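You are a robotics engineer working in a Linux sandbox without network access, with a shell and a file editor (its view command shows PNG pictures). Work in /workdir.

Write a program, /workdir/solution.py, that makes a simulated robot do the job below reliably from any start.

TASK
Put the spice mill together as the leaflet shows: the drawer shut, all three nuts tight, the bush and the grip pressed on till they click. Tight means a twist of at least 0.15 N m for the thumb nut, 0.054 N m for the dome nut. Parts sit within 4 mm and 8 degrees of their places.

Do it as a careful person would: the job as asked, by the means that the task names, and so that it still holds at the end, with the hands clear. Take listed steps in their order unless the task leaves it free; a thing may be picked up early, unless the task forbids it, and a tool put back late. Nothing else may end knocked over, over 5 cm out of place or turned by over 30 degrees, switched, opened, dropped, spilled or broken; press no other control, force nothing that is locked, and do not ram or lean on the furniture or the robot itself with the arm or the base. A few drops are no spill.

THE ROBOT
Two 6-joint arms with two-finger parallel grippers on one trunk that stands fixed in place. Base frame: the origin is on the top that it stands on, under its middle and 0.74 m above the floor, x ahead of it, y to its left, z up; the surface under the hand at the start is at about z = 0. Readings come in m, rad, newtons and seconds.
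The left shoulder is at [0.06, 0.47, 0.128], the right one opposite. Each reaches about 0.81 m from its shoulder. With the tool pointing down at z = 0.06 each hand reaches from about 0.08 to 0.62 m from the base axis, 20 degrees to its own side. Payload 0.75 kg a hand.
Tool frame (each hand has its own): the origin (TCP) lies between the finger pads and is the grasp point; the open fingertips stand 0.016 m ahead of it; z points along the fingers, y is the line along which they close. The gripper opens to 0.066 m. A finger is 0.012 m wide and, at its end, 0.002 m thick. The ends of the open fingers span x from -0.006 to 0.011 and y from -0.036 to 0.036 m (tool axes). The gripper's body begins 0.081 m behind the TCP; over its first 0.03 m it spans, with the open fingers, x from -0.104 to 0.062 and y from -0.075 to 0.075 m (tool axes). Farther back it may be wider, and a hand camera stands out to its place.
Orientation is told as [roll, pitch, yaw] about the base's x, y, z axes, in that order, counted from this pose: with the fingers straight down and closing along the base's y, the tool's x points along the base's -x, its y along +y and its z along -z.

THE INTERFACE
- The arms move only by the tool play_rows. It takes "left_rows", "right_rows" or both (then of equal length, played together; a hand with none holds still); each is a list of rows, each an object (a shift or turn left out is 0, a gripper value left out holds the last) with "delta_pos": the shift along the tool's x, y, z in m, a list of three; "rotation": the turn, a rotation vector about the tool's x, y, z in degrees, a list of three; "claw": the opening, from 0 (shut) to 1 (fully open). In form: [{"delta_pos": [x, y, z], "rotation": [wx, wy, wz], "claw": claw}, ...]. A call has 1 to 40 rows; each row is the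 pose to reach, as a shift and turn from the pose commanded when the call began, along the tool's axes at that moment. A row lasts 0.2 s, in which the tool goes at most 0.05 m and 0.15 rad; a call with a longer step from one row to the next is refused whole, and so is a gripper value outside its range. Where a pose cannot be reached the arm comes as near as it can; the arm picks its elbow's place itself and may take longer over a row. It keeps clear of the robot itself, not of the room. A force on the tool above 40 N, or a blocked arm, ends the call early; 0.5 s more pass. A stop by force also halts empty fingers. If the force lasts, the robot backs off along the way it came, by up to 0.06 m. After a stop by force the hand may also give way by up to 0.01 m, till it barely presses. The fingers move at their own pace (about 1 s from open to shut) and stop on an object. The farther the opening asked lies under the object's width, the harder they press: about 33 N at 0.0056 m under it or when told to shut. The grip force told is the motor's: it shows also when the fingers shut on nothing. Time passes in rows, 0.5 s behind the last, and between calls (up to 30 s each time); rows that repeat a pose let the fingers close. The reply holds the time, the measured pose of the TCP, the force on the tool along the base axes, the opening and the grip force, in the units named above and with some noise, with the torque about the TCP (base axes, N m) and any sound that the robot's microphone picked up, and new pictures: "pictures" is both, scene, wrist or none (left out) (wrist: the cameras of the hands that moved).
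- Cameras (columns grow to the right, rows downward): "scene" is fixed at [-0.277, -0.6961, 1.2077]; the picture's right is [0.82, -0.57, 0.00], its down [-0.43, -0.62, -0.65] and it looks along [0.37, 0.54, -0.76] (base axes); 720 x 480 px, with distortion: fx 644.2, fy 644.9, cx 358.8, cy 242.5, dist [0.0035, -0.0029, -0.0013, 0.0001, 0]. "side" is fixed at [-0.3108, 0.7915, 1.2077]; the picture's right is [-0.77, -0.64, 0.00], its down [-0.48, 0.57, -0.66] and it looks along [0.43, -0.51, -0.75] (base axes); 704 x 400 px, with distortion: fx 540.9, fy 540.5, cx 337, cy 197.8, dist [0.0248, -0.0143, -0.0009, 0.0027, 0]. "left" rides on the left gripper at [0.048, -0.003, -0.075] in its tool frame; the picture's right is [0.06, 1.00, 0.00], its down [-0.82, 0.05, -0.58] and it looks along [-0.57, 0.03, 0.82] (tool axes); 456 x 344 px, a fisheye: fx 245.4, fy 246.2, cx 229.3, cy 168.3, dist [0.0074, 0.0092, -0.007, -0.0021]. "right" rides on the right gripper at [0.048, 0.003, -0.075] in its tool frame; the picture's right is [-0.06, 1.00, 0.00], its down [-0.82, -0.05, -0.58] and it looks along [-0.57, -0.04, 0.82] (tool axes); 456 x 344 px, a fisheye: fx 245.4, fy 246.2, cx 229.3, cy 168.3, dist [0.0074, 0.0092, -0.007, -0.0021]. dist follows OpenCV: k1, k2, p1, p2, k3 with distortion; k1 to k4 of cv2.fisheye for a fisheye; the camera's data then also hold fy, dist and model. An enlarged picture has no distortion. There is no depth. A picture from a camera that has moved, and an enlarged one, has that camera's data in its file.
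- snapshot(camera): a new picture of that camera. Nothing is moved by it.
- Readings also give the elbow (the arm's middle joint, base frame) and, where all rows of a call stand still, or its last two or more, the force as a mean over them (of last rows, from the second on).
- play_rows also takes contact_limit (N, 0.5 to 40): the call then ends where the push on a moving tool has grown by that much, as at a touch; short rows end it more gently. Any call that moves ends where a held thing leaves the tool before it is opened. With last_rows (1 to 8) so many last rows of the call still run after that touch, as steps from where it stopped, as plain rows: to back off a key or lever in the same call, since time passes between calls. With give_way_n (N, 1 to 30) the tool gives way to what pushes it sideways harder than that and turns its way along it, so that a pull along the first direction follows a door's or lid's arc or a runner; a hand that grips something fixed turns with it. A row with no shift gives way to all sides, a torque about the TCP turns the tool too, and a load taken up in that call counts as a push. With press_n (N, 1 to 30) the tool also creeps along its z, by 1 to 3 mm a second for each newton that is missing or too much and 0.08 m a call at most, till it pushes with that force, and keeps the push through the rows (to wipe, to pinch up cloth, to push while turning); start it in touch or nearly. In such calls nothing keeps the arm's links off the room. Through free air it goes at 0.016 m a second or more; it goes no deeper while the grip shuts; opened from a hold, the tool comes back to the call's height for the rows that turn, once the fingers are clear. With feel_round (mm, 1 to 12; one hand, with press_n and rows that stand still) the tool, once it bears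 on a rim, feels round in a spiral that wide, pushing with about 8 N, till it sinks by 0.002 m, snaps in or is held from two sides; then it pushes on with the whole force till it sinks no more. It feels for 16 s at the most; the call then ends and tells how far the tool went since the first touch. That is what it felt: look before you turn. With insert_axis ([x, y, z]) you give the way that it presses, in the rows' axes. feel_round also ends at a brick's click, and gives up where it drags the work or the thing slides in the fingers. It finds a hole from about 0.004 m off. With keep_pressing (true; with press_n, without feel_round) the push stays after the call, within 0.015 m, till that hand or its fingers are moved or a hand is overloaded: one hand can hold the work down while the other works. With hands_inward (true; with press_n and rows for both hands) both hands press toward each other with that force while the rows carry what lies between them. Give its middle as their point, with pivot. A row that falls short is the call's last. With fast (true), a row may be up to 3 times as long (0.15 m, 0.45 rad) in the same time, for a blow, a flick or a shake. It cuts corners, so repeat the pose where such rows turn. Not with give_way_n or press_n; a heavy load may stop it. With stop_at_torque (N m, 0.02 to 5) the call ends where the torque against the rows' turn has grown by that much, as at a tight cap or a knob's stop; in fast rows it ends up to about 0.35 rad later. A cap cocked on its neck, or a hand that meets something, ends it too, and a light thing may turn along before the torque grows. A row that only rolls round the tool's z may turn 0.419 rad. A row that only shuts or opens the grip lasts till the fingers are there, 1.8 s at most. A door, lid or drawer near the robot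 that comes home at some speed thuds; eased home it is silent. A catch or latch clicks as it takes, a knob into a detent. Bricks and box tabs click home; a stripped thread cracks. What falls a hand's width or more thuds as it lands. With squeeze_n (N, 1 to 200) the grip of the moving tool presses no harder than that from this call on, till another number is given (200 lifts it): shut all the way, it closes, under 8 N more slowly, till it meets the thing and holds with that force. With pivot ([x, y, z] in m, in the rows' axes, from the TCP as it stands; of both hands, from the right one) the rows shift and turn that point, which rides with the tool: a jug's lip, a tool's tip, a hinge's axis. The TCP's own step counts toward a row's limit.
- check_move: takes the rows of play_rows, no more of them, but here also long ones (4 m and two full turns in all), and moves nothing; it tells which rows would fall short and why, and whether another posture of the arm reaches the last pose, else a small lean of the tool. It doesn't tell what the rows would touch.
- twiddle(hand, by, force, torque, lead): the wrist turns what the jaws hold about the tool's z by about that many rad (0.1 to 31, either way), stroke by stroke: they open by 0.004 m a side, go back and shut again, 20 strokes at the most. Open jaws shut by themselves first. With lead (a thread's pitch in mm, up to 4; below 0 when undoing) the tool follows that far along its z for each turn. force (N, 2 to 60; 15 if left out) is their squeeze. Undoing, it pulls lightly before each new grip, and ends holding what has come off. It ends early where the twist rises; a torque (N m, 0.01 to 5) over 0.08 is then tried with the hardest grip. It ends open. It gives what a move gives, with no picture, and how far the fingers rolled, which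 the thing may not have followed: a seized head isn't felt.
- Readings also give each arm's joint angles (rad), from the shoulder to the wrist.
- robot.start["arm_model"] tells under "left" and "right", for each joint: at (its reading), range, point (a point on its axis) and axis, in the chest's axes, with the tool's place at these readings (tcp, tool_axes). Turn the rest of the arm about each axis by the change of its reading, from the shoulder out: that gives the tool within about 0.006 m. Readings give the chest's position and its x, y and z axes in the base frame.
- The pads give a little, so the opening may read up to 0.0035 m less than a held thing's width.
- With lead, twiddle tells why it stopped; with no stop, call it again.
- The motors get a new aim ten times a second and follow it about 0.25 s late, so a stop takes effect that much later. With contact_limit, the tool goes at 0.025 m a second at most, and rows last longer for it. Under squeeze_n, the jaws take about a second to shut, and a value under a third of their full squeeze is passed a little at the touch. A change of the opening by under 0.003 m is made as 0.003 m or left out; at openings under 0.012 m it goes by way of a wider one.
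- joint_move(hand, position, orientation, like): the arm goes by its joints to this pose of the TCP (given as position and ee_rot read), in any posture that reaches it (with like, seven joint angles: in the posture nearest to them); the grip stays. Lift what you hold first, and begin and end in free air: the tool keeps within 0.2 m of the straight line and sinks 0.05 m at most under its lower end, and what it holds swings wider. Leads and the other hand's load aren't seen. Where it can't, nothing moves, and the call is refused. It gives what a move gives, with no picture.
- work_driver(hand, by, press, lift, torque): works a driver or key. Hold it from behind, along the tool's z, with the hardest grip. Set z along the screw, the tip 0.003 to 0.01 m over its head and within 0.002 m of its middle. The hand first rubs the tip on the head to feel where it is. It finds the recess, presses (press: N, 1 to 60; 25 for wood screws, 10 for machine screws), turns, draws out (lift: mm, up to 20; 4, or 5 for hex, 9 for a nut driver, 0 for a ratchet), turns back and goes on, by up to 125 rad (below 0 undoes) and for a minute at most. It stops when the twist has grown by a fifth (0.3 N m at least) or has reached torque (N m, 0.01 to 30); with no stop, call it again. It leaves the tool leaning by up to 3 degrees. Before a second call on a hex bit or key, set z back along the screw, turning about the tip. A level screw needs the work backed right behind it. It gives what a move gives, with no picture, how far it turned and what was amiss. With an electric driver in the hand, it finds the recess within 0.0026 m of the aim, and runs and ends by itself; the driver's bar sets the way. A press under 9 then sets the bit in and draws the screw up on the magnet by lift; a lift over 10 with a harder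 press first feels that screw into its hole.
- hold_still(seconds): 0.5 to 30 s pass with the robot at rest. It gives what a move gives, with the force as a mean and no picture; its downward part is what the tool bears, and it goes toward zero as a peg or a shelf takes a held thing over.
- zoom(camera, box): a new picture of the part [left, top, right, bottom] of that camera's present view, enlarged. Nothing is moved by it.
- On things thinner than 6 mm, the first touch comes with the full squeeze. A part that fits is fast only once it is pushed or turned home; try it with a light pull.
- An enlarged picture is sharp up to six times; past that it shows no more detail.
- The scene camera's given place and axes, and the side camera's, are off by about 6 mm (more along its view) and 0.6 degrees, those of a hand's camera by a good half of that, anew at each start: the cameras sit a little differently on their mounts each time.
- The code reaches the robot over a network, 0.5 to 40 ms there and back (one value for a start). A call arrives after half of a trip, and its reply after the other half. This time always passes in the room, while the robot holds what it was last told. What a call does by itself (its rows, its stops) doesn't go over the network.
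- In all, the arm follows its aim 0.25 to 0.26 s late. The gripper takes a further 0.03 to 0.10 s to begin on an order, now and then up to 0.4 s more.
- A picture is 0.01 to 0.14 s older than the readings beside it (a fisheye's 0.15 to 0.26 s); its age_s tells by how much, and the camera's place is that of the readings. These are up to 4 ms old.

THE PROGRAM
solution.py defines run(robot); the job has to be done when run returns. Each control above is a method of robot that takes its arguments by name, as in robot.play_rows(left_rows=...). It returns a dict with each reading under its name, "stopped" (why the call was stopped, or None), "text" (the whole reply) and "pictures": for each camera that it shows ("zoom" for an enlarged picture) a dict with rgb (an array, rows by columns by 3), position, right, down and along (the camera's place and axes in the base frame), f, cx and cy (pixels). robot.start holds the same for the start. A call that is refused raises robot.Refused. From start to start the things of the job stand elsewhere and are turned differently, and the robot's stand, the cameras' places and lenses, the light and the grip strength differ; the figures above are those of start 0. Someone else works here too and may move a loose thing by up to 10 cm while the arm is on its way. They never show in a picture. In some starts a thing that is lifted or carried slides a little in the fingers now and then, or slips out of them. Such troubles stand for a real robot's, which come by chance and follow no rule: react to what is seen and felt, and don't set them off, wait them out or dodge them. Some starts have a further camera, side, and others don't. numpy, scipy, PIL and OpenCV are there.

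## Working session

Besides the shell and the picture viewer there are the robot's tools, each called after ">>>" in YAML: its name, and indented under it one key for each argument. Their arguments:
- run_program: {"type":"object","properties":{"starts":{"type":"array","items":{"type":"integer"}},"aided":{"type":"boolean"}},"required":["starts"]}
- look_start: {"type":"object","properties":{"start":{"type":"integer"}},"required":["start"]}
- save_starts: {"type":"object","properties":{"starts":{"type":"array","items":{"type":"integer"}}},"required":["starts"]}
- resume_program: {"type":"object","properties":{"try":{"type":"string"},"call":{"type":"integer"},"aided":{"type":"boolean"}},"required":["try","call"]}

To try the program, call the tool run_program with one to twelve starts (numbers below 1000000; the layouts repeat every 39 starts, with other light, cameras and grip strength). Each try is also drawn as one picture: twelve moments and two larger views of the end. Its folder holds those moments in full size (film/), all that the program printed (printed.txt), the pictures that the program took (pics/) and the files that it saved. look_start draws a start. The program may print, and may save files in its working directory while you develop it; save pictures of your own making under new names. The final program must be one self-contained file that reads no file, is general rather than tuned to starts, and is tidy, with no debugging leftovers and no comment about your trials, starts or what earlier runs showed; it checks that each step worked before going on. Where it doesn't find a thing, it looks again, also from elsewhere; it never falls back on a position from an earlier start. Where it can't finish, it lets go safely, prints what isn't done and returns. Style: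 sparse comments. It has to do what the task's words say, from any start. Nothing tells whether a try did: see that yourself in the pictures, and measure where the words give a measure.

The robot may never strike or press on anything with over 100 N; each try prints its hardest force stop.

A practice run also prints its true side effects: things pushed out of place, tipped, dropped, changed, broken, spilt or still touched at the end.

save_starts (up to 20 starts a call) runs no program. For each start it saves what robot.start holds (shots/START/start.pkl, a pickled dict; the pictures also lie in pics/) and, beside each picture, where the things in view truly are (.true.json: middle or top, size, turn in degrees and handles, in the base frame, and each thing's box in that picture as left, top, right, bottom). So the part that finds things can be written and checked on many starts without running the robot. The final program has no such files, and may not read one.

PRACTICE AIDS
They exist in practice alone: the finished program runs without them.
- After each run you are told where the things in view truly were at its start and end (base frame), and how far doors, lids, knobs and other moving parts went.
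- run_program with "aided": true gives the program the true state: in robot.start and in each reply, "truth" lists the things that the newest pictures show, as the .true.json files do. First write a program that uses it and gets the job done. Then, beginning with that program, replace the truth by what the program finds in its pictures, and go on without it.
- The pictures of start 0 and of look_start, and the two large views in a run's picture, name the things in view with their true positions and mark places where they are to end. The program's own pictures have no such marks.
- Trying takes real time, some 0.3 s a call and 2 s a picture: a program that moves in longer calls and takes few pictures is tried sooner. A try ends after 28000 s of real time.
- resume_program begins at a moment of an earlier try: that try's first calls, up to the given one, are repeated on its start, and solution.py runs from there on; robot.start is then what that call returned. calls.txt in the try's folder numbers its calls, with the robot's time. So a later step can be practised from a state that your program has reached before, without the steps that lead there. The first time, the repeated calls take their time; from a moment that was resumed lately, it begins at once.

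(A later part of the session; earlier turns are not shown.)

```bash
cd /workdir && cat src/job.py
```

```text
# ---------------------------------------------------------------- handling

RISE = 0.055
Way = collections.namedtuple('Way', 'cost arm grasp start goal')
LANE = Block((-180, -60), (-35, 35), (0, 60))
SEARCH = [0.001 * math.sqrt(k) * rz(2.4 * k)[:, 0] for k in range(6)]


def strain(q):
    return (0.6 * abs(q[3]) + 3 * max(0, abs(q[5]) - 2.2) + 8 * max(0, 0.7 + BEND - q[2])
            + 5 * max(0, 0.6 - q[4]) + 8 * max(0, q[4] - 2.05))


class Seat:
    """Where a part goes: its equivalent poses, the way out of them, and how far out (mm) it is free of the mill."""

    def __init__(self, poses, free, out=EZ):
        self.poses, self.free, self.out = poses, free * MM, out

    def stations(self, T):
        """The seat, the tightest place on the way out, and a place to look from."""
        at = lambda d: shift(*self.out * d) @ T
        return [T, at(self.free / 2 if self.out is EZ else self.free), shift(z=0.025) @ at(self.free + 0.003)]


class Hands(Finder):
    spare = 0.012

    def spread(self, grasp):
        return min(OPEN, grasp.width + self.spare)

    def cost(self, arm, poses, opening, blocks, close=()):
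        """How awkward it is to pass through these tool poses; the close blocks may be all but touched."""
        qs = [arm.solve(T) for T in poses]
        if any(q is None or q[2] < BEND + 0.3 for q in qs):
            return math.inf
        hand, gap = hand_balls(opening), 0.008
        for q in qs:
            gap = leeway(arm, q, hand, blocks, gap)
            if gap < 0.002 or clearance(arm_balls(arm, q, hand), [TABLE, *close], 0.001) < 0.0004:
                return math.inf
        failures = sum(norm((S - poses[0])[:3, 3]) < 0.012 and norm(S[:3, :3] - poses[0][:3, :3]) < 0.3 for S in self.shunned)
        return max(map(strain, qs)) + (0.008 - gap) / 0.002 + 2 * failures

    def ways_in(self, kind, T):
        back = shift(z=-0.022) if kind is HOPPER else np.eye(4)
        return [T, T @ back, shift(z=RISE / 2) @ T @ back, shift(z=RISE) @ T @ back]

    def pick_cost(self, arm, part, T, grasp, blocks):
        """The best of the part's equivalent poses to take it in by this grasp."""
        kind, G, best = part.kind, grasp.T, (math.inf, None)
        by_wall = grasp.width < 0.006
        own = [] if by_wall else [b.placed(T) for b in kind.blocks]
        if kind.round and not kind.stands(T):
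            level = T @ pose(rz(math.atan2(T[2, 1], T[2, 0])))
            starts = [(abs(a) / 10, level @ t @ pose(rz(a * DEG))) for t in turns(2) for a in (0, -15, 15)]
        else:
            starts = [(0, T @ t) for t in turns(24 if kind.round else 2 if kind is BRIDGE else 1)]
        for extra, S in starts:
            if (S @ G)[2, 2] < -0.4 and extra < best[0]:
                best = min(best, (extra + self.cost(arm, self.ways_in(kind, S @ G), self.spread(grasp), blocks, own), S), key=first)
        return best

    def seat_cost(self, arm, part, seat, G, skip):
        stack = [p for p in self.parts if p.fitted]
        blocks = [b for b in self.obstacles([part, *stack, *skip]) if b not in FRAME_BLOCKS]
        if any(clearance(as_balls(apply(S, part.kind.points)), blocks) < 0.004 for S in seat.stations(seat.poses[0])):
            return math.inf, None
        blocks, close = blocks + POST_BLOCKS, BODY_BLOCKS + [b for p in stack for b in p.blocks()]
        costs = [(self.cost(arm, [S @ G for S in seat.stations(T)], part.kind.width + 0.008, blocks, close), T) for T in seat.poses]
        return min(costs, key=first)

    def endings(self, part, seat, skip=()):
        """The ways to put the part in its seat; with no seat, all ways to carry it."""
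        if seat is None:
            return [Way(grasp.cost, arm, grasp, None, None) for arm in self.arms for grasp in part.kind.holds]
        ways = [Way(grasp.cost + cost, arm, grasp, None, goal) for arm in self.arms for grasp in part.kind.grasps
                for cost, goal in [self.seat_cost(arm, part, seat, grasp.T, skip)]]
        return sorted((w for w in ways if w.cost < math.inf), key=first)

    def ways(self, part, T, endings, skip=()):
        """Those of the endings that can begin with taking the part at T, the best first."""
        blocks = self.obstacles([part, *skip])
        ways = [w._replace(cost=w.cost + cost, start=start) for w in endings for cost, start in [self.pick_cost(w.arm, part, T, w.grasp, blocks)]]
        return sorted((w for w in ways if w.cost < math.inf), key=first)

    def spots(self, part, rest, arms, keep_free):
        """Poses for the part to rest so on free table, the handiest first."""
        kind = part.kind
        P = self.cells[HANDY & self.clean]
        blocks = self.obstacles([part]) + keep_free + ([] if kind is DRAWER else [LANE])
        room = np.min([b.distance(P + [0, 0, z]) for b in blocks for z in (0, 0.07)], 0) - kind.radius
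        reach = [np.linalg.norm(P[:, :2] - apply(arm.base, SHOULDER[arm.side])[:2], axis=1) for arm in arms]
        cost = np.max(np.abs(np.array(reach) - 0.35), 0)**2 * 10 + 8 * np.maximum(0, 0.06 - room) + 0.3 * np.linalg.norm(P - part.middle, axis=1)
        yaws = np.arange(1 if kind.stands(rest) else 8) * math.pi / 4
        return (kind.on_table(rest, P[i], yaw) for i in np.argsort(cost) if room[i] > 0.015 for yaw in yaws)

    def relay(self, part, rest, endings, keep_free=()):
        """A way to lay the part down so that one of the endings can begin."""
        carries = [w for w in self.endings(part, None) if abs(tilt(w.grasp.T) + tilt(rest) - 180) < 66]
        firsts, found = self.ways(part, part.T, carries), []
        blocks = self.obstacles([part])
        for giver, taker in itertools.product(self.arms, self.arms):
            gives, takes = [w for w in firsts if w.arm is giver][:4], [w for w in endings if w.arm is taker][:4]
            enough = len(found) + 4
            for spot in itertools.islice(self.spots(part, rest, (giver, taker), list(keep_free)), 200 if gives and takes else 0):
                later = self.ways(part, spot, takes)
                found += sorted((w._replace(cost=w.cost + cost + later[0].cost, goal=goal) for w in gives if later
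                                 for cost, goal in [self.pick_cost(giver, part, spot, w.grasp, blocks)] if cost < math.inf), key=first)[:1]
                if len(found) >= enough:
                    break
        return min(found, key=first, default=None)

    def plan(self, part, seat):
        """What to move next for the part to reach its seat, and how; in a tight place the fingers open less."""
        for self.spare in (0.012, 0.007):
            move = self.next_move(part, seat)
            if move:
                return move
        raise Trouble('no way to take the %s to its place' % part.kind.name)

    def next_move(self, part, seat):
        endings = self.endings(part, seat)
        ways = self.ways(part, part.T, endings)
        if ways and ways[0].cost < 6:
            return part, ways[0], True
        relay = self.relay(part, part.kind.rests[0], endings)
        if ways and (relay is None or relay.cost + 3 > ways[0].cost):
            return part, ways[0], True
        carry = self.endings(part, None)
        if relay is None and abs(tilt(part.T) - tilt(part.kind.rests[0])) > 30 and len(part.kind.rests) > 1:
            relay = self.relay(part, part.kind.rests[1], [w for w in carry if 120 < tilt(w.grasp.T) < 150])
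        if relay:
            return part, relay, False
        spot = part.middle if endings else seat.stations(seat.poses[0])[1][:3, 3]
        near = sorted((p for p in self.parts if p is not part and not p.fitted and p.kind.holds), key=lambda p: norm(p.middle - spot))[:5]
        choice = lambda skip: len(self.ways(part, part.T, carry, skip) if endings else self.endings(part, seat, skip))
        now = choice(())
        for skip in itertools.chain(*(itertools.combinations(near, n) for n in range(1, 6))):
            if choice(skip) > now:
                for other in skip:
                    way = self.relay(other, other.kind.rests[0], self.endings(other, None), [Block(60, None, (0, 50), spot[:2] / MM)])
                    if way:
                        return other, way, False
        return None

    def pinch(self, arm, part, grasp):
        """Comes down on the part and shuts the fingers; tells whether they hold it."""
        kind, T = part.kind, part.T @ grasp.T
        self.tried = T = shift(z=max(0, 0.0006 - apply(T, hand_balls(grasp.width)[:, :3])[:, 2].min())) @ T
        hop = -0.012 * T[:3, 2] if kind is HOPPER else HOP
        near = T @ shift(z=-0.022) if kind is HOPPER else shift(z=min(0.03, apply(part.T, kind.points)[:, 2].max() + 0.003)) @ T
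        arm.claw(self.spread(grasp))
        if (arm.go(arm.line(near)) and arm.settle(near, PAD, np.array([1.5, 1.5, 3]), 1.5, hop)
                and arm.nudge(arm.error(T, PAD)[0] * 0.9, speed=0.5) and arm.settle(T, PAD, 0.7, 0.8, hop)):
            arm.claw(0, squeeze_n=200)
        if arm.opening < 0.0008 or abs(arm.opening - grasp.width + 0.001) > 0.003:
            arm.claw(self.spread(grasp))
            arm.go(arm.line(near), speed=0.5)
            self.rise(arm, RISE)
            return False
        arm.held, arm.grasp, arm.planned, arm.carrying = part, inv(part.T) @ arm.T, grasp, arm.opening
        arm.grasp = arm.grasp @ shift(y=(inv(arm.grasp) @ grasp.T)[1, 3])
        return True

    def take(self, arm, part, grasp, start):
        """Lifts the part, provided that it still lies as it did."""
        kind, above = part.kind, self.ways_in(part.kind, start @ grasp.T)[-1]
        self.park(self.other(arm))
        part.T = start
        self.travel(arm, arm.solve(above), claw=OPEN if self.cost(arm, [above], OPEN, self.obstacles()) < math.inf else self.spread(grasp))
        if not self.sight(arm, part):
            self.shunned.append(start @ grasp.T)
            self.lose(part, part.middle)
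            return False
        part.T = part.T @ min(turns(360 if kind.round else 2 if kind is BRIDGE else 1), key=lambda t: -np.trace(inv(start) @ part.T @ t))
        if norm((part.middle - apply(start, kind.middle)) / [7, 7, 2.5]) > MM or norm(offset(start, part.T)[3:]) > 10 * DEG:
            return False
        if not self.pinch(arm, part, grasp):
            raise Trouble('the fingers missed the %s' % kind.name)
        self.rise(arm, RISE)
        return True

    def lose(self, part, near):
        self.parts, self.lost_near = [p for p in self.parts if p is not part], near
        self.strayed.add(part.kind)

    def check_hold(self, arm):
        """Measures how the part sits in the fingers."""
        part, kind = arm.held, arm.held.kind
        view, others = arm.zoom(apply(self.place(part), kind.points), 0.008), self.bodies(arm, arm.T[:3, 3], part)
        before, axes, pads = inv(arm.grasp @ arm.mount), inv(arm.grasp)[:3, :3], inv(arm.mount) @ shift(*PAD - 0.004 * EZ)

        def best(poses, mm, deg):
            if len(poses) > 5:
                poses = sorted(poses, key=lambda T: -coarse(view, kind.shape, T, others, 3)[1])[:3]
            return max((fit(view, kind.shape, T, others, mm, deg, axes)[::2] for T in poses), key=lambda f: f[1])

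        def slid(T, xs, zs, rolls, pitches):
            moves = itertools.product(xs, [0], zs, rolls, pitches, [0])
            return [moved(pads, np.array(d) * np.repeat([MM, DEG], 3)) @ inv(pads) @ T for d in moves]

        if kind is HOPPER:
            mm, deg = (2, 2, 2), (6, 6, 6)
            T, score = best(slid(before, [0], [0], (-8, -4, 0, 4, 8), (-8, -4, 0, 4, 8)), mm, deg)
        else:
            mm, deg = (1.5, 0.5, 1.5), (1, 4, 1)
            T, score = best([before @ pose(rz(a * DEG)) for a in ((0, -3, 3, -7, 7) if kind is CRANK else (0,))], (1, 0.5, 0.4), (1, 3, 1))
        U, other = best(slid(T, (-3, 0, 3), (0, 2, 4, 7), [0], range(-18, 19, 6)), mm, deg)
        say('  hold?', score, other, six(offset(pads, U @ inv(T) @ pads)))
        if other > 1.12 * score + 0.01:
            T, score = U, other
        if score < 0.2:
            view = arm.zoom([apply(arm.T, PAD)], 1.5 * kind.radius)
            U, other = best(slid(before, (-4, 0, 4), (0, 4, 8), [0], range(-90, 91, 5)), mm, deg)
            say('  hold??', score, other, six(offset(pads, U @ inv(before) @ pads)))
            if other > 1.3 * score + 0.02:
                T, score = U, other
        if score > 0.14:
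            arm.grasp = inv(arm.mount @ T @ pose(rz(-offset(before, T)[5] * kind.round)))
        elif self.failures < 3:
            raise Trouble('the %s does not show where it should be held' % kind.name)
        return score

    def hover(self, arm, seat, goal):
        """Takes the held part to where the camera sees past it to its seat."""
        T, blocks = seat.stations(goal)[-1] @ arm.grasp, self.blocks(arm)
        ahead = unit((T @ arm.mount)[:3, 2] * [1, 1, 0]) * (seat.out is EZ)
        mouth = goal[:3, 3] + seat.out * seat.free + [0.007 * rz(a)[:, 0] - z * EZ for a in range(6) for z in (0, 0.015)]
        bodies, places = [arm.hand(), (arm.held.kind.shape, inv(arm.grasp @ arm.mount))], []
        for on, aside in itertools.product((0.02, 0.01, 0), (0, 0.025, -0.025)):
            U = shift(*ahead * on + np.cross(EZ, ahead) * aside) @ T
            X = apply(inv(U @ arm.mount), mouth)
            hidden = np.mean(first_hit(bodies, 0 * X, X) < 1)
            if arm.solve(U) is not None:
                places.append((hidden + 4 * abs(aside) - 4 * on + 2 * (self.cost(arm, [U], arm.opening, blocks) == math.inf), arm.solve(U)))
        self.tried = goal @ arm.grasp
        self.travel(arm, min(places, key=first, default=(0, None))[1])
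        self.check_hold(arm)
        slid = norm(offset(arm.planned.T, arm.grasp) / np.repeat([MM, DEG], 3)) > 4
        if slid and self.failures < 4 and self.seat_cost(arm, arm.held, Seat([goal], seat.free / MM, seat.out), arm.grasp, ())[0] == math.inf:
            raise Trouble('the %s has slid in the fingers' % arm.held.kind.name)

    def depth(self, arm, goal, out):
        return (self.place(arm.held)[:3, 3] - goal[:3, 3]) @ out

    def feed(self, arm, goal, out, end=0.0, push=4.0, step=0.008):
        """Moves the held part along its way until it is at the end or pushes with so many newtons; tells how far it is short."""
        now, ahead, idle = self.depth(arm, goal, out), 0.0, arm.force @ out
        while now > end + 0.0005 and ahead < 0.002 * push + 0.004:
            size = min(now - end + 0.001, step, 0.003 if ahead > 0.002 else step)
            aside = goal[:3, 3] + out * now - self.place(arm.held)[:3, 3]
            if not arm.nudge(aside * max(0, 0.6 - 0.0006 / norm(aside)) - out * size, speed=0.25):
                break
            before, now = now, self.depth(arm, goal, out)
            slow = before - now < 0.6 * size
            ahead = size - (before - now) + ahead * slow
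            if slow and arm.force @ out - idle > push:
                break
        return now - end

    def rub(self, arm, radius, yaw):
        """Circles and rocks the held part on what it rests on, so that it finds its way in."""
        t = np.linspace(0, 1, 37)[1:]
        moves = [(radius * MM * math.sin(math.pi * u)**0.5 * rz(10 * math.pi * u)[:, 0], yaw * DEG * math.sin(2 * math.pi * u) * EZ) for u in t[:-1]]
        arm.sway([*moves, (np.zeros(3), np.zeros(3))], inv(arm.grasp)[:3, 3])

    def enter(self, arm, mouth, depth, mm=0.4, deg=1.0, yaw=0):
        """Gets the held part so deep (mm) past the pose where it first can touch."""
        for k, aside in enumerate(SEARCH):
            T = shift(*aside) @ mouth
            if k:
                arm.nudge(0.014 * EZ, speed=0.4)
                self.check_hold(arm)
            if not self.poise(arm, shift(z=0.003) @ T, mm, deg):
                break
            for again in (True, False):
                if self.feed(arm, T, EZ, -depth * MM) < min(0.002, depth * MM / 2):
                    return
                if again:
                    self.rub(arm, 2.5, yaw * min(k + 1, 3))
        raise Trouble('the %s does not go in' % arm.held.kind.name)

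    def home(self, arm, goal, beyond, slack=3.5):
        """Lowers the held part into its seat, at most so far (mm) beyond it or short of it."""
        for _ in range(3):
            if self.feed(arm, goal, EZ, -beyond * MM) < (beyond + slack) * MM:
                return
            self.rub(arm, 1.5, 0)
        raise Trouble('the %s does not go home' % arm.held.kind.name)

    def sight_fitted(self, arm, part, play):
        """Corrects a fitted part's place, which is known to within play (mm) sideways."""
        view = arm.zoom([part.middle], 0.025 + play * MM)
        seen = fit(view, part.kind.shape, inv(arm.camera) @ part.T, self.bodies(arm, part.middle, part), (play, play, 1), (1, 1, 1), np.eye(3), play)
        say('  top', seen[2], (apply(arm.camera @ seen[0], part.kind.middle) - part.middle) * 1000)
        part.T = shift(*(apply(arm.camera @ seen[0], part.kind.middle) - part.middle)[:2]) @ part.T

    def press(self, part, opening, play, most):
        """Presses the part down with the fingertips until something clicks, with so many newtons at most."""
        top = lambda: apply(part.T, (0, 0, part.kind.points[:, 2].max()))
        blocks, ways = self.obstacles([p for p in self.parts if p.fitted]), []
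        close = [b for p in self.parts if p.fitted and p is not part for b in p.blocks()]
        for arm, swing, lean, roll in itertools.product(self.arms, (0, -30, 30, -60, 60), np.arange(0, 25, 3) * DEG, (0, math.pi)):
            corner = PAD + [0.005 * math.cos(roll) * (lean > 0), 0, 0]
            T = pose(attitude(arm.heading(top()) + swing * DEG, lean, roll), top()) @ shift(*-corner)
            ways.append((self.cost(arm, [T, shift(z=0.05) @ T], opening, blocks, close) + lean * 10 + abs(swing) / 100, arm, T, corner))
        cost, arm, T, corner = min(ways, key=first)
        if cost == math.inf:
            raise Trouble('no way to press the %s' % part.kind.name)
        self.park(self.other(arm))
        self.travel(arm, arm.solve(shift(z=0.05) @ T), claw=0.03)
        self.sight_fitted(arm, part, play)
        T, snaps = shift(*top() - apply(T, corner)) @ T, self.heard('snap')
        arm.claw(opening)
        arm.go(arm.line(shift(z=0.003) @ T), speed=0.5)
        if arm.settle(shift(z=0.003) @ T, corner, np.array([0.8, 0.8, 1.5]), 0.8):
            arm.nudge(-0.006 * EZ, speed=0.25)
            for newtons in range(10, most + 1, 5):
                going = self.heard('snap') == snaps and arm.push(-newtons * EZ, corner)
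                say('  press', newtons, arm.force, (apply(arm.T, corner) - top()) * 1000)
                if not going:
                    break
        arm.relax()
        self.rise(arm, 0.06)

    def poise(self, arm, T, mm, deg, nose=(0, 0, 0)):
        """Brings the held part down to T; tells whether nothing was in the way."""
        return (arm.go(arm.line(shift(z=0.008) @ T @ arm.grasp), speed=0.5) and arm.go(arm.line(T @ arm.grasp), speed=0.3)
                and arm.settle(T @ arm.grasp, apply(inv(arm.grasp), nose), np.array([mm, mm, mm + 0.8]), deg))

    def lay(self, arm, goal, slack):
        """Lays the held part down, unless it is stopped more than slack (mm) over the table."""
        part = arm.held
        self.travel(arm, arm.solve(shift(z=RISE) @ goal @ arm.grasp))
        self.poise(arm, shift(z=0.004) @ goal, 2, 2)
        if self.feed(arm, goal, EZ, -0.001, 2) > slack * MM:
            self.clean &= np.linalg.norm(self.cells - goal[:3, 3], axis=1) > 0.12
            raise Trouble('something is in the way of the %s' % part.kind.name)
        self.release(arm)
        part.T = shift(*(part.T - goal)[:2, 3]) @ goal

    def put_down(self, arm, slack):
        part, blocks = arm.held, self.obstacles([arm.held])
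        choices = (arm.planned._replace(T=arm.grasp), 5), (arm.planned, 5), (arm.planned, math.inf)
        for rest, (grasp, limit) in itertools.product(part.kind.rests, choices):
            for spot in itertools.islice(self.spots(part, rest, [arm], []), 200):
                cost, goal = self.pick_cost(arm, part, spot, grasp, blocks)
                if cost < limit:
                    arm.grasp = grasp.T
                    return self.lay(arm, goal, slack)
        raise Trouble('no place to put the %s down' % part.kind.name)

    def free_hand(self, arm, slack):
        """Takes the hand off the mill, and lays down what it carries."""
        arm.relax()
        if not arm.carrying or arm.held.fitted:
            arm.claw(arm.opening + 0.01)
            if arm.held and not arm.held.fitted:
                self.lose(arm.held, arm.T[:3, 3])
            arm.held = None
        self.rise(arm, max(0.27 - arm.T[2, 3], 0.01) if norm(arm.T[:2, 3]) < 0.1 else max(0.08 - arm.T[2, 3], 0.01))
        if arm.held:
            self.put_down(arm, slack)

    def free_hands(self):
        for arm in self.arms:
            for slack in (12, 100, 100, 100):
                with contextlib.suppress(Trouble, arm.robot.Refused):
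                    self.free_hand(arm, slack)
                if not arm.held:
                    break
            else:
                raise Unfinished('the %s cannot be laid down' % arm.held.kind.name)

    def release(self, arm, leave=0.06):
        part = arm.held
        part.T = self.place(part)
        arm.relax()
        arm.claw(arm.planned.width + 0.008)
        arm.held = None
        if part.kind is HOPPER:
            arm.go(arm.line(arm.T @ shift(z=-0.022)), speed=0.5)
        self.rise(arm, leave)

    def rise(self, arm, height):
        """Goes straight up, drawing the hand in where the arm's reach ends."""
        inward = -rz(arm.heading(arm.T[:3, 3]))[:, 0]
        for back in np.arange(5) * 0.15:
            T = shift(*(EZ + back * inward) * height) @ arm.T
            q = arm.solve(T)
            if q is not None and q[2] > BEND + 0.2:
                break
        arm.go(arm.line(T), speed=0.6, rest=1)
```

```bash
cd /workdir && cat src/steps.py src/main.py
```

```text
# ---------------------------------------------------------------- the job

STROKE = 2.5
# A nut's height (mm) over its seat, when it meets its thread's tip and once that has entered it.
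ON_TIP, ON_CHAMFER, ON_THREAD = 11, 9.6, 7.6
AXIS = PAD * EZ
SWEEP = [Block(45, None, (185, 280)), Block(122, None, (275, 350)), Block(60, None, (350, 450))]
SHUT = shift(-0.05, 0, 0.012)
PIN = (0.0803, 0, 0.008)
AWAY = -math.pi / 2


def upright(z, y=0.0):
    return [shift(0, y * MM, z * MM) @ t for t in turns(24)]


def lifted(T, mm):
    return shift(z=mm * MM) @ T


def at(T, p):
    return pose(T[:3, :3], p)


class Job(Hands):
    def fitted(self, kind):
        return next(p for p in self.parts if p.kind is kind and p.fitted)

    @property
    def tip(self):
        return apply(self.fitted(SPINDLE).T, (0, 0, LENGTH))

    @property
    def clicks(self):
        return self.heard('snap') - self.heard('pop')

    def bring(self, kind, seat):
        for _ in range(16):
            for _ in range(2):
                if self.lost_near is not None or not self.loose(kind):
                    self.find()
            if not self.loose(kind):
                raise Unfinished('the %s was not found' % kind.name)
            part, way, final = self.plan(min(self.loose(kind), key=lambda p: norm(p.middle - 5 * seat.poses[0][:3, 3])), seat)
            if not self.take(way.arm, part, way.grasp, way.start):
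                continue
            if final:
                self.hover(way.arm, seat, way.goal)
                return way.arm, way.goal
            self.lay(way.arm, way.goal, 10)
        raise Trouble('no way to take the %s to its place' % kind.name)

    def leave(self, arm, goal, height=0.06):
        part = arm.held
        part.fitted = True
        self.release(arm, height)
        part.T = goal

    def over_spindle(self, arm, goal, play, depth, mm):
        self.sight_spindle(arm, self.fitted(SPINDLE), play)
        self.enter(arm, at(goal, self.tip), depth, mm, 2.0)

    def drawer(self):
        """Slides the drawer more than half in, its nose dipping to the floor of the slot."""
        arm, goal = self.bring(DRAWER, Seat([shift(-0.033) @ SHUT], 61, -EX))
        for y, z, dip in ((0, 1.3, 1.2), (0, 1.3, 2.5), (2, 1.3, 1.5), (-2, 1.3, 1.5), (0, 3, 1.5)):
            lane = shift(0, y * MM, z * MM) @ goal @ pose(ry(dip * DEG))
            outside = shift(-0.061, 0, 0.002) @ lane
            self.poise(arm, outside, 0.7, 0.7, (0.086, 0, 0))
            self.feed(arm, shift(-0.061) @ lane, EZ, 0, 2)
            if self.feed(arm, lane, -EX, push=6) < 0.004:
                return self.leave(arm, at(goal, [self.place(arm.held)[0, 3], *goal[1:3, 3]]))
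            arm.go(arm.line(outside @ arm.grasp), speed=0.4, rest=2)
            self.check_hold(arm)
        arm.go(arm.line(shift(-0.005, 0, 0.02) @ arm.T), speed=0.4)
        raise Trouble('the drawer does not go in')

    def shut_drawer(self):
        drawer = self.fitted(DRAWER)
        blocks = self.obstacles([drawer])
        ways = [(self.cost(arm, [T @ grasp.T for S in (drawer.T, SHUT) for T in (S, lifted(S, 55))], 0.032, blocks) + grasp.cost, arm, grasp)
                for arm in self.arms for grasp in DRAWER.grasps]
        cost, arm, grasp = min(ways, key=first)
        if cost == math.inf:
            raise Trouble('no way to shut the drawer')
        self.park(self.other(arm))
        self.travel(arm, arm.solve(lifted(drawer.T, 55) @ grasp.T), claw=OPEN)
        drawer.T = shift(self.sight_drawer(arm)) @ SHUT
        if not self.pinch(arm, drawer, grasp):
            raise Trouble('the fingers missed the knob')
        self.feed(arm, SHUT, -EX, -0.004, 12 + 6 * min(self.failures, 3), 0.012)
        self.leave(arm, shift(self.place(drawer)[0, 3] - SHUT[0, 3]) @ SHUT, 0.07)
        arm.claw(OPEN)
        drawer.T = shift(self.sight_drawer(arm)) @ SHUT
        if drawer.T[0, 3] < SHUT[0, 3] - 0.002:
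            raise Trouble('the drawer is not shut')

    def sight_drawer(self, arm):
        """How far the drawer is from shut."""
        drawer = self.fitted(DRAWER)
        view, others = arm.zoom(apply(drawer.T, [(-0.028, -0.03, 0), (0, 0.03, 0.04)]), 0.01), self.bodies(arm, HEART, drawer)
        front, C = [DRAWER.shape[0], DRAWER.shape[3]], inv(arm.camera)
        T, _, score = max((fit(view, front, C @ shift(x * MM) @ drawer.T, others, (3, 1, 0.5), (0.5, 0.5, 1), np.eye(3)) for x in (-6, -3, 0, 3)),
                          key=lambda f: f[2])
        say('  drawer', score, six(offset(drawer.T, arm.camera @ T)), ((arm.camera @ T)[0, 3] - SHUT[0, 3]) * 1000)
        return (arm.camera @ T)[0, 3] - SHUT[0, 3]

    def spindle(self):
        arm, goal = self.bring(SPINDLE, Seat(upright(56), 40))
        goal = self.sight_frame(arm, HEART) @ goal
        arm.go(arm.line(lifted(goal, 45) @ arm.grasp), speed=0.5)
        self.enter(arm, lifted(goal, 17), 8)
        self.home(arm, goal, 5, 6)
        self.leave(arm, goal)
        self.check_spindle(arm)

    def check_spindle(self, arm):
        """Makes sure that the spindle stands in the mill; one that has fallen over on it counts as loose again."""
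        spindle, pivot, shots = self.fitted(SPINDLE), np.array([0, 0, 0.085]), []
        for _ in self.outlooks(arm, pivot + 0.05 * EZ, ((0, 38, 0.24), (35, 35, 0.24), (-35, 35, 0.24), (0, 55, 0.3))):
            if self.sight_spindle(arm, spindle, 12)[1] > 0.2:
                return
            shots.append((arm.zoom([pivot + 0.03 * EZ], 0.11), inv(arm.camera), self.bodies(arm, HEART, spindle)))
        shown = lambda T: sum(coarse(view, SPINDLE.shape, C @ T, others, 12)[1] for view, C, others in shots)
        fallen = max((pose(rz(a * DEG) @ ry(b * DEG), pivot) @ shift(z=-0.027) for a in range(0, 360, 10) for b in range(30, 80, 10)), key=shown)
        say('  fallen?', len(shots), shown(spindle.T), shown(fallen), tilt(fallen))
        if len(shots) > 1 and shown(fallen) > 1.2 * shown(spindle.T):
            spindle.T, spindle.fitted = fallen, False
            raise Trouble('the spindle has fallen over')

    def ring(self):
        arm, goal = self.bring(RING, Seat(upright(88), 105))
        goal = self.sight_frame(arm, HEART) @ goal
        self.over_spindle(arm, goal, 20, 12, 2)
        self.enter(arm, lifted(goal, 6.5), 4)
        self.home(arm, goal, 2)
        self.leave(arm, goal, 0.12)

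    def hopper(self):
        arm, goal = self.bring(HOPPER, Seat(upright(94.5), 99))
        goal = self.sight_frame(arm, HEART) @ goal
        self.over_spindle(arm, goal, 20, 12, 3)
        self.enter(arm, lifted(goal, 12.3), 6)
        self.home(arm, goal, 2)
        self.leave(arm, goal)

    def bridge(self):
        arm, goal = self.bring(BRIDGE, Seat([shift(z=0.1323) @ pose(rz(a * DEG)) for a in (90, -90)], 61))
        goal = self.sight_frame(arm, (0, 0, 0.12)) @ goal
        self.over_spindle(arm, goal, 20, 12, 1)
        self.enter(arm, lifted(goal, 19.1), 7, 0.4, np.array([1, 1, 0.4]))
        self.home(arm, goal, 2)
        self.fitted(SPINDLE).T = shift(z=0.056)
        self.leave(arm, goal, 0.075)

    def start_nut(self, arm, goal):
        """Sets the held nut on its thread with the wrist wound back, and gives it a first turn."""
        nut = arm.held
        for k, aside in enumerate(SEARCH):
            if k:
                arm.nudge(0.015 * EZ, speed=0.4)
                self.check_hold(arm)
            yaw = bearing(self.place(nut)[:3, 0])
            for share in np.linspace(1, 0, 9):
                T = pose(rz(yaw + (arm.wound + STROKE) * share), goal[:3, 3] + aside)
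                q = arm.solve(lifted(T, ON_TIP + 11) @ arm.grasp)
                if q is not None and q[2] > BEND + 0.25 and SIGN[arm.side] * q[5] < arm.wound + 0.5:
                    break
            if q is None or not arm.go([q], speed=0.8) or not self.poise(arm, lifted(T, ON_TIP + 3), 0.4, 0.7):
                break
            depth = self.feed(arm, T, EZ, 0, 3, 0.004)
            for radius in (1.5, 2.5):
                if depth > ON_THREAD * MM:
                    self.rub(arm, radius, 0)
                    depth = self.feed(arm, T, EZ, 0, 3, 0.003)
            if depth < (ON_CHAMFER + 0.2 * k) * MM:
                arm.roll(STROKE - arm.wound, squeeze_n=10, stop_at_torque=0.1)
                say('  caught', self.depth(arm, goal, EZ) * 1000)
                arm.relax()
                nut.T, nut.fitted = goal, True
                self.nut, arm.held, arm.carrying = (arm, nut), None, None
                return
        raise Trouble('the %s does not catch its thread' % nut.kind.name)

    def over_nut(self, arm, seat, height):
        """The tool's pose with the fingertips so high (mm) over a nut's seat, as upright as the arm's reach allows."""
        for lean in np.arange(20) * DEG:
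            T = pose(attitude(arm.heading(seat), lean), seat + (height + 10 * lean) * MM * EZ) @ shift(*-AXIS)
            q = arm.solve(T)
            if q is not None and q[2] > BEND + 0.32:
                return T
        raise Trouble('the nut is out of reach')

    def screw(self, squeeze, twist):
        """Runs the newest nut down and tightens it. A full stroke centres the hand on the nut, so the next one starts from there."""
        arm, nut = self.nut
        seat, wide, stops = nut.T[:3, 3], nut.kind.width + 0.008, 0
        centre, floor = seat, 4
        on_nut = lambda: nut.kind.width - 0.0035 < arm.opening < nut.kind.width + 0.0002
        for _ in range(20):
            T = self.over_nut(arm, centre, floor + max(0, 4.5 - 0.18 * nut.turned))
            if norm(arm.error(T, AXIS)[0]) > 0.02:
                self.travel(arm, arm.solve(self.over_nut(arm, centre, 40)), claw=wide)
                arm.go(arm.line(T), speed=0.4)
            arm.roll(-STROKE - arm.wound, claw=wide)
            if norm(arm.error(T, AXIS)[0] / [1.5, 1.5, 2]) > MM:
                arm.settle(T @ pose(rz(arm.wound)), AXIS, np.array([1, 1, 1.8]), 1.5, 0.008 * EZ)
            start = arm.wound
            going = arm.roll(STROKE - start, 2.8 if nut.turned < 20 else 1.4, claw=0, squeeze_n=10, stop_at_torque=0.08)
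            if arm.opening < nut.kind.width / 3 and nut.turned < 10:
                self.nut = None
                self.lose(nut, HEART)
                raise Trouble('the %s has come off' % nut.kind.name)
            if not on_nut():
                centre, floor = seat, np.clip(floor + np.sign(arm.opening - nut.kind.width), 2, 7)
                continue
            nut.turned += arm.wound - start
            if going:
                centre = seat + np.clip(apply(arm.T, AXIS) - seat, -0.003, 0.003) * [1, 1, 0]
                continue
            arm.roll(-arm.wound, claw=wide)
            arm.settle(T, AXIS, np.array([1.2, 1.2, 1.8]), 2, 0.008 * EZ)
            going = arm.roll(1.0, 0.35, claw=0, squeeze_n=squeeze, stop_at_torque=twist)
            nut.turned += arm.wound
            if not going and 'torque' in arm.stopped and on_nut():
                stops += 1
                say('  tight after', nut.turned / 2 / math.pi, arm.stopped)
                if nut.turned > 30 or stops == 3:
                    return
        raise Trouble('the %s does not get tight' % nut.kind.name)

    def let_go(self):
        arm, nut = self.nut
        arm.relax()
        arm.claw(nut.kind.width + 0.008)
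        self.rise(arm, 0.06)
        self.nut = None

    def thumb_nut(self):
        if not self.nut:
            y = min(POSTS, key=lambda y: sum(p.T[1, 3] * y > 0 for p in self.parts if p.kind is THUMB_NUT and p.fitted))
            arm, goal = self.bring(THUMB_NUT, Seat(upright(140.4, y), 12))
            self.start_nut(arm, self.sight_frame(arm, goal[:3, 3]) @ goal)
        self.screw(30, 0.25)
        self.let_go()

    def bush(self):
        arm, goal = self.bring(BUSH, Seat(upright(135), 59))
        goal = self.sight_frame(arm, (0, 0, 0.12)) @ goal
        self.over_spindle(arm, goal, 8, 26, 0.4)
        self.enter(arm, lifted(goal, 7.2), 4)
        self.home(arm, goal, 0.5)
        self.fitted(SPINDLE).T = shift(z=0.056)
        self.leave(arm, goal)

    def press_bush(self):
        if self.clicks < 1:
            self.press(self.fitted(BUSH), 0.016, 1, 50)
        if self.clicks < 1:
            raise Trouble('the bush does not click')

    def on_spindle(self, arm, goal):
        """Centres the goal on the spindle as the camera sees it, and notes how the square is turned."""
        spindle = self.fitted(SPINDLE)
        spindle.T = shift(z=0.056)
        view = self.sight_spindle(arm, spindle, 3)[0]
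        self.square = self.square + flats(view, inv(arm.camera) @ shift(*apply(spindle.T, (0, 0, 0.127))))
        return at(goal, [*self.tip[:2], goal[2, 3]])

    def washer(self, kind, z):
        arm, goal = self.bring(kind, Seat(upright(z), 194 - z))
        goal = self.on_spindle(arm, goal)
        self.enter(arm, lifted(goal, 193 - z), 16, 0.4, 2.0)
        self.home(arm, goal, 0)
        self.leave(arm, goal)

    def spacer(self):
        self.washer(SPACER, 151)

    def collar(self):
        self.washer(COLLAR, 162)

    def crank(self):
        arm, goal = self.bring(CRANK, Seat([pose(rz(self.square.argmax() * DEG), (0, 0, 0.171)) @ t for t in turns(4)], 23))
        goal = self.on_spindle(arm, goal)
        goal = goal @ pose(rz(wrap(self.square.argmax() * DEG - bearing(goal[:3, 0]), math.pi / 2)))
        self.enter(arm, lifted(goal, 22), 15, 0.4, 1.0, 10)
        self.home(arm, goal, 0)
        self.leave(arm, at(pose(rz(bearing(self.place(arm.held)[:3, 0]))), goal[:3, 3]))

    def bar_crank(self, helper):
        """Puts the helper's shut fingers in the crank's way; tells the bearing at which the crank comes to rest."""
        crank, blocks, stops = bearing(self.fitted(CRANK).T[:3, 0]), self.blocks(helper) + SWEEP, []
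        for swing, skew, lean in itertools.product(range(-75, 76, 15), (0, -25, 25), (60, 70, 80)):
            a = helper.heading(HEART) + math.pi + swing * DEG
            if abs(wrap(a - crank)) > 30 * DEG:
                T = pinch(rz(a) @ [80, 0, 0] + [0, 0, 172], attitude(a + math.pi + skew * DEG, lean * DEG), 10)
                stops.append((self.cost(helper, [T, T @ shift(z=-0.04)], 0, blocks) + abs(skew) / 25, a, T))
        cost, a, T = min(stops, key=first)
        if cost == math.inf:
            raise Trouble('no way to hold the crank')
        self.travel(helper, helper.solve(T @ shift(z=-0.04)), claw=0)
        helper.go(helper.line(T), speed=0.5)
        helper.settle(T, PAD, 2, 3)
        return a + 10 * DEG

    def wind(self, arm, angle):
        """Turns the spindle clockwise by the dome nut."""
        while angle > 2 * DEG:
            arm.roll(-STROKE - arm.wound, claw=DOME_NUT.width + 0.008)
            start = arm.wound
            arm.roll(min(angle, 2 * STROKE), 1.0, claw=0, squeeze_n=10, rest=1)
            angle -= arm.wound - start

    def sight_crank(self, arm):
        """Finds where the crank points, first near where it did and then all round."""
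        crank = self.fitted(CRANK)
        for span in (12, 180, 12):
            near = span < 180
            view = arm.zoom(apply(crank.T, crank.kind.points), 0.01) if near else arm.zoom([crank.T[:3, 3]], 0.1)
            C, others, ahead = inv(arm.camera), self.bodies(arm, HEART, crank), bearing(crank.T[:3, 0])
            guesses = [pose(rz(ahead + a * DEG) @ ry(2 * DEG), (0, 0, 0.171)) for a in range(-span, span + 1, 3)]
            guesses.sort(key=lambda T: -coarse(view, CRANK.shape, C @ T, others, 10 if near else 6)[1])
            T, _, score = max((fit(view, CRANK.shape, C @ T, others, (1.5, 1.5, 1), (1, 2, 5), T[:3, :3], 4) for T in guesses[:3]),
                              key=lambda f: f[2])
            say('  pin', score, six(offset(crank.T, arm.camera @ T)), math.degrees(bearing((arm.camera @ T)[:3, 0])))
            if score > 0.15:
                crank.T = arm.camera @ T
                if near:
                    return True
        return False

    def find_crank(self):
        for arm in sorted(self.arms, key=lambda arm: norm(arm.T[:2, 3])):
            self.park(self.other(arm))
            for _ in self.outlooks(arm, self.fitted(CRANK).T[:3, 3], ((0, 35, 0.24), (25, 45, 0.26), (-25, 45, 0.26))):
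                if self.sight_crank(arm):
                    return
        raise Trouble('the crank is not to be seen')

    def dome_nut(self):
        if self.nut:
            self.find_crank()
            arm = self.nut[0]
        else:
            arm, goal = self.bring(DOME_NUT, Seat(upright(183), 10))
            goal = self.on_spindle(arm, goal)
        helper, crank = self.other(arm), self.fitted(CRANK)
        rest = self.bar_crank(helper)
        if not self.nut:
            self.start_nut(arm, goal)
        self.screw(12, 0.1)
        crank.T = at(pose(rz(rest)), crank.T[:3, 3])
        helper.go(helper.line(helper.T @ shift(z=-0.04)), speed=0.5)
        self.park(helper)
        self.wind(arm, (rest - AWAY) % (2 * math.pi))
        crank.T = at(pose(rz(AWAY)), crank.T[:3, 3])
        self.let_go()

    def grip(self):
        self.find_crank()
        crank = self.fitted(CRANK)
        arm, goal = self.bring(GRIP, Seat([shift(*apply(crank.T, PIN)) @ t for t in turns(24)], 17))
        self.sight_crank(arm)
        if norm(apply(crank.T, PIN) - goal[:3, 3]) > 0.03:
            raise Trouble('the crank has turned')
        goal = at(goal, apply(crank.T, PIN))
        self.enter(arm, lifted(goal, 16), 8, 0.4, 1.5)
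        self.home(arm, lifted(goal, 1), 0)
        self.leave(arm, self.place(arm.held))

    def press_grip(self):
        """Pressing the grip can lever the bush out of its click; the collar passes a push on to it."""
        for kind, opening, play, most in ((GRIP, 0, 5, min(35 + 5 * self.failures, 50)), (COLLAR, 0.032, 1, 50)):
            if self.clicks < 2:
                self.press(self.fitted(kind), opening, play, most)
        if self.clicks < 2:
            raise Trouble('the grip does not click')

    def aim_crank(self):
        """Sets the crank as the leaflet shows it, by shutting the fingers gently round the grip where that should be."""
        grip, crank = self.fitted(GRIP), self.fitted(CRANK)
        for _ in range(24):
            now = bearing(grip.T[:3, 3])
            a = now + np.clip(wrap(AWAY - now), -10 * DEG, 10 * DEG)
            goal, blocks = pose(rz(a - now)) @ grip.T, self.obstacles([grip])
            tools = [pinch(goal[:3, 3] / MM + 24 * EZ, attitude(a + math.pi + swing * DEG, lean * DEG), 5)
                     for swing in (0, -20, 20, 180) for lean in range(0, 41, 5)]
            cost, arm, T = min(((self.cost(arm, [T, lifted(T, 45)], OPEN, blocks) + 3 * T[2, 2], arm, T) for arm in self.arms for T in tools), key=first)
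            if cost == math.inf:
                raise Trouble('no way to turn the crank')
            self.park(self.other(arm))
            self.travel(arm, arm.solve(lifted(T, 45)), claw=OPEN)
            self.sight_fitted(arm, grip, 10)
            crank.T = pose(rz(bearing(grip.T[:3, 3]) - bearing(crank.T[:3, 0]))) @ crank.T
            say('  aim', math.degrees(bearing(grip.T[:3, 3])))
            if abs(wrap(AWAY - bearing(grip.T[:3, 3]))) < 1.5 * DEG:
                return
            if abs(wrap(a - bearing(grip.T[:3, 3]))) < 11 * DEG:
                arm.go(arm.line(T), speed=0.5)
                arm.settle(T, PAD, 1, 2)
                arm.claw(0, squeeze_n=5)
                arm.claw(OPEN)
                self.rise(arm, 0.05)
                grip.T = goal
        raise Trouble('the crank does not stay as the leaflet shows it')

    def withdraw(self):
        for arm in self.arms:
            self.park(arm)

    STEPS = ['settle_in', 'survey', 'drawer', 'shut_drawer', 'spindle', 'ring', 'hopper', 'bridge', 'thumb_nut', 'thumb_nut',
             'bush', 'press_bush', 'spacer', 'collar', 'crank', 'dome_nut', 'grip', 'press_grip', 'aim_crank', 'withdraw']

    def attempt(self, step):
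        for self.failures in range(8):
            try:
                return step()
            except Unfinished:
                raise
            except Exception as trouble:
                say('TROUBLE', trouble if isinstance(trouble, Trouble) else traceback.format_exc()[-900:])
                reason = trouble
            if self.tried is not None:
                self.shunned, self.tried = self.shunned + [self.tried] * (1 + self.failures), None
            self.free_hands()
        raise Unfinished(reason)


def run(robot):
    job = Job(robot)
    for done, name in enumerate(Job.STEPS):
        try:
            job.attempt(getattr(job, name))
        except Unfinished as reason:
            print('Stopped: %s. Not done: %s.' % (reason, ', '.join(Job.STEPS[done:]).replace('_', ' ')))
                job.free_hands()
                job.withdraw()
            return
    print('The spice mill is together.')
```

```bash
cd /workdir && ls runs/037_start78 && grep -n -B12 -A14 "held thing" runs/037_start78/trace.txt | cut -c1-190; cat runs/037_start78/printed.txt | tail -5 | cut -c1-300
```

```text
calls.txt
ck_1.pkl
ck_10.pkl
ck_11.pkl
ck_12.pkl
ck_13.pkl
ck_14.pkl
ck_15.pkl
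ck_16.pkl
ck_17.pkl
ck_18.pkl
ck_19.pkl
ck_2.pkl
ck_3.pkl
ck_4.pkl
ck_5.pkl
ck_6.pkl
ck_7.pkl
ck_8.pkl
ck_9.pkl
ck_end.pkl
film
film.png
fits.pkl
log.pkl
pics
printed.txt
solution.py
trace.txt
292-804   roll True 2.48 M 0.01 F [ 1.2  0.7 -0.2] tip [ -0.29  -0.27 191.66] 20.80
293-808   settle True 3 [ 0.08  0.25 -6.34] -> [ 0.02 -0.16  1.81  0.83 -0.9  -0.22]
294-809   roll True 2.49 M 0.01 F [ 0.5  0.6 -7.3] tip [ -0.6    0.35 191.75] 20.50
295-817   settle True 7 [ 0.29  1.08 -7.15] -> [-0.26  0.17  1.12  0.87 -0.99 -0.28]
296-818   roll True 2.49 M 0.02 F [-1.1 -2.9 -2. ] tip [ -0.36  -0.39 197.8 ] 20.50
297-823   settle True 4 [ 0.46  0.21 -9.61] -> [ 0.73 -0.24 -0.08  0.91 -0.88 -0.54]
298-824   roll True 2.50 M -0.01 F [3.3 4.6 7.9] tip [ -0.78  -1.35 201.2 ] 14.80
299-828   settle True 3 [ 0.5   2.06 -6.65] -> [ 0.   -0.24  1.3   0.86 -0.95 -0.22]
300-829   roll True 2.49 M 0.04 F [2.6 4.6 5.1] tip [ -0.42   0.49 189.87] 20.50
301-833   settle True 3 [ 0.31  0.75 -8.7 ] -> [-0.08  0.31  2.2   0.19 -0.56 -0.17]
302-834   roll True 2.49 M 0.04 F [ 3.9  6.7 -4.1] tip [ -0.61   1.56 187.82] 20.50
303-836   settle True 1 [-0.33  1.55 -3.76] -> [ 0.79 -0.28  0.1   0.47 -0.68 -0.16]
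304:837 STOP play_rows stopped in row 24 (right hand): the held thing left the tool; the commanded pose is now the measured one
305-838   roll False 1.73 M -0.03 F [-0.5 -0.7  0.7] tip [-12.79   5.5  193.42] 0.00
306-845   settle True 6 [ 10.59  -3.67 -11.15] -> [ 0.46  0.66  1.54  0.57 -0.71 -1.14]
307-846 STOP play_rows stopped in row 14 (right hand): the torque grew by the amount asked; the commanded pose is now the measured one
308-847   roll False -0.24 M 0.03 F [-2.4 -4.3 -6.4] tip [ -0.65  -0.27 192.72] 20.80
309-849   settle True 1 [ 0.08 -0.19 -4.88] -> [-0.47 -1.04 -0.18 -0.13 -0.55 -0.03]
310-850 STOP play_rows stopped in row 11 (right hand): the torque grew by the amount asked; the commanded pose is now the measured one
311-851   roll False 0.43 M 0.07 F [ 0.5  1.5 -2.3] tip [ -0.68  -0.11 189.12] 20.50
312-851   tight after 5.19 stopped in row 11 (right hand): the torque grew by the amount asked; the commanded pose is now the measured one
313-855   roll True 2.50 M 0.04 F [4.6 8.2 6.2] tip [ -0.35   1.23 189.44] 20.50
314-857   roll True -2.33 M 0.02 F [0.9 0.6 0. ] tip [ -1.13   0.24 190.27] 20.80
315-862   TRUE dome nut [  1.   0. 193.] -128.00 0 [0.184, 0.203] 
316-862 == 16 grip t 1265.30
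317-865   pin 0.10 [  4.41  -0.18  -0.52   1.34   2.68 -11.32] -101.30
318-867   pin 0.35 [-0.13  1.69  0.3   0.03  2.12 20.44] -69.55
```

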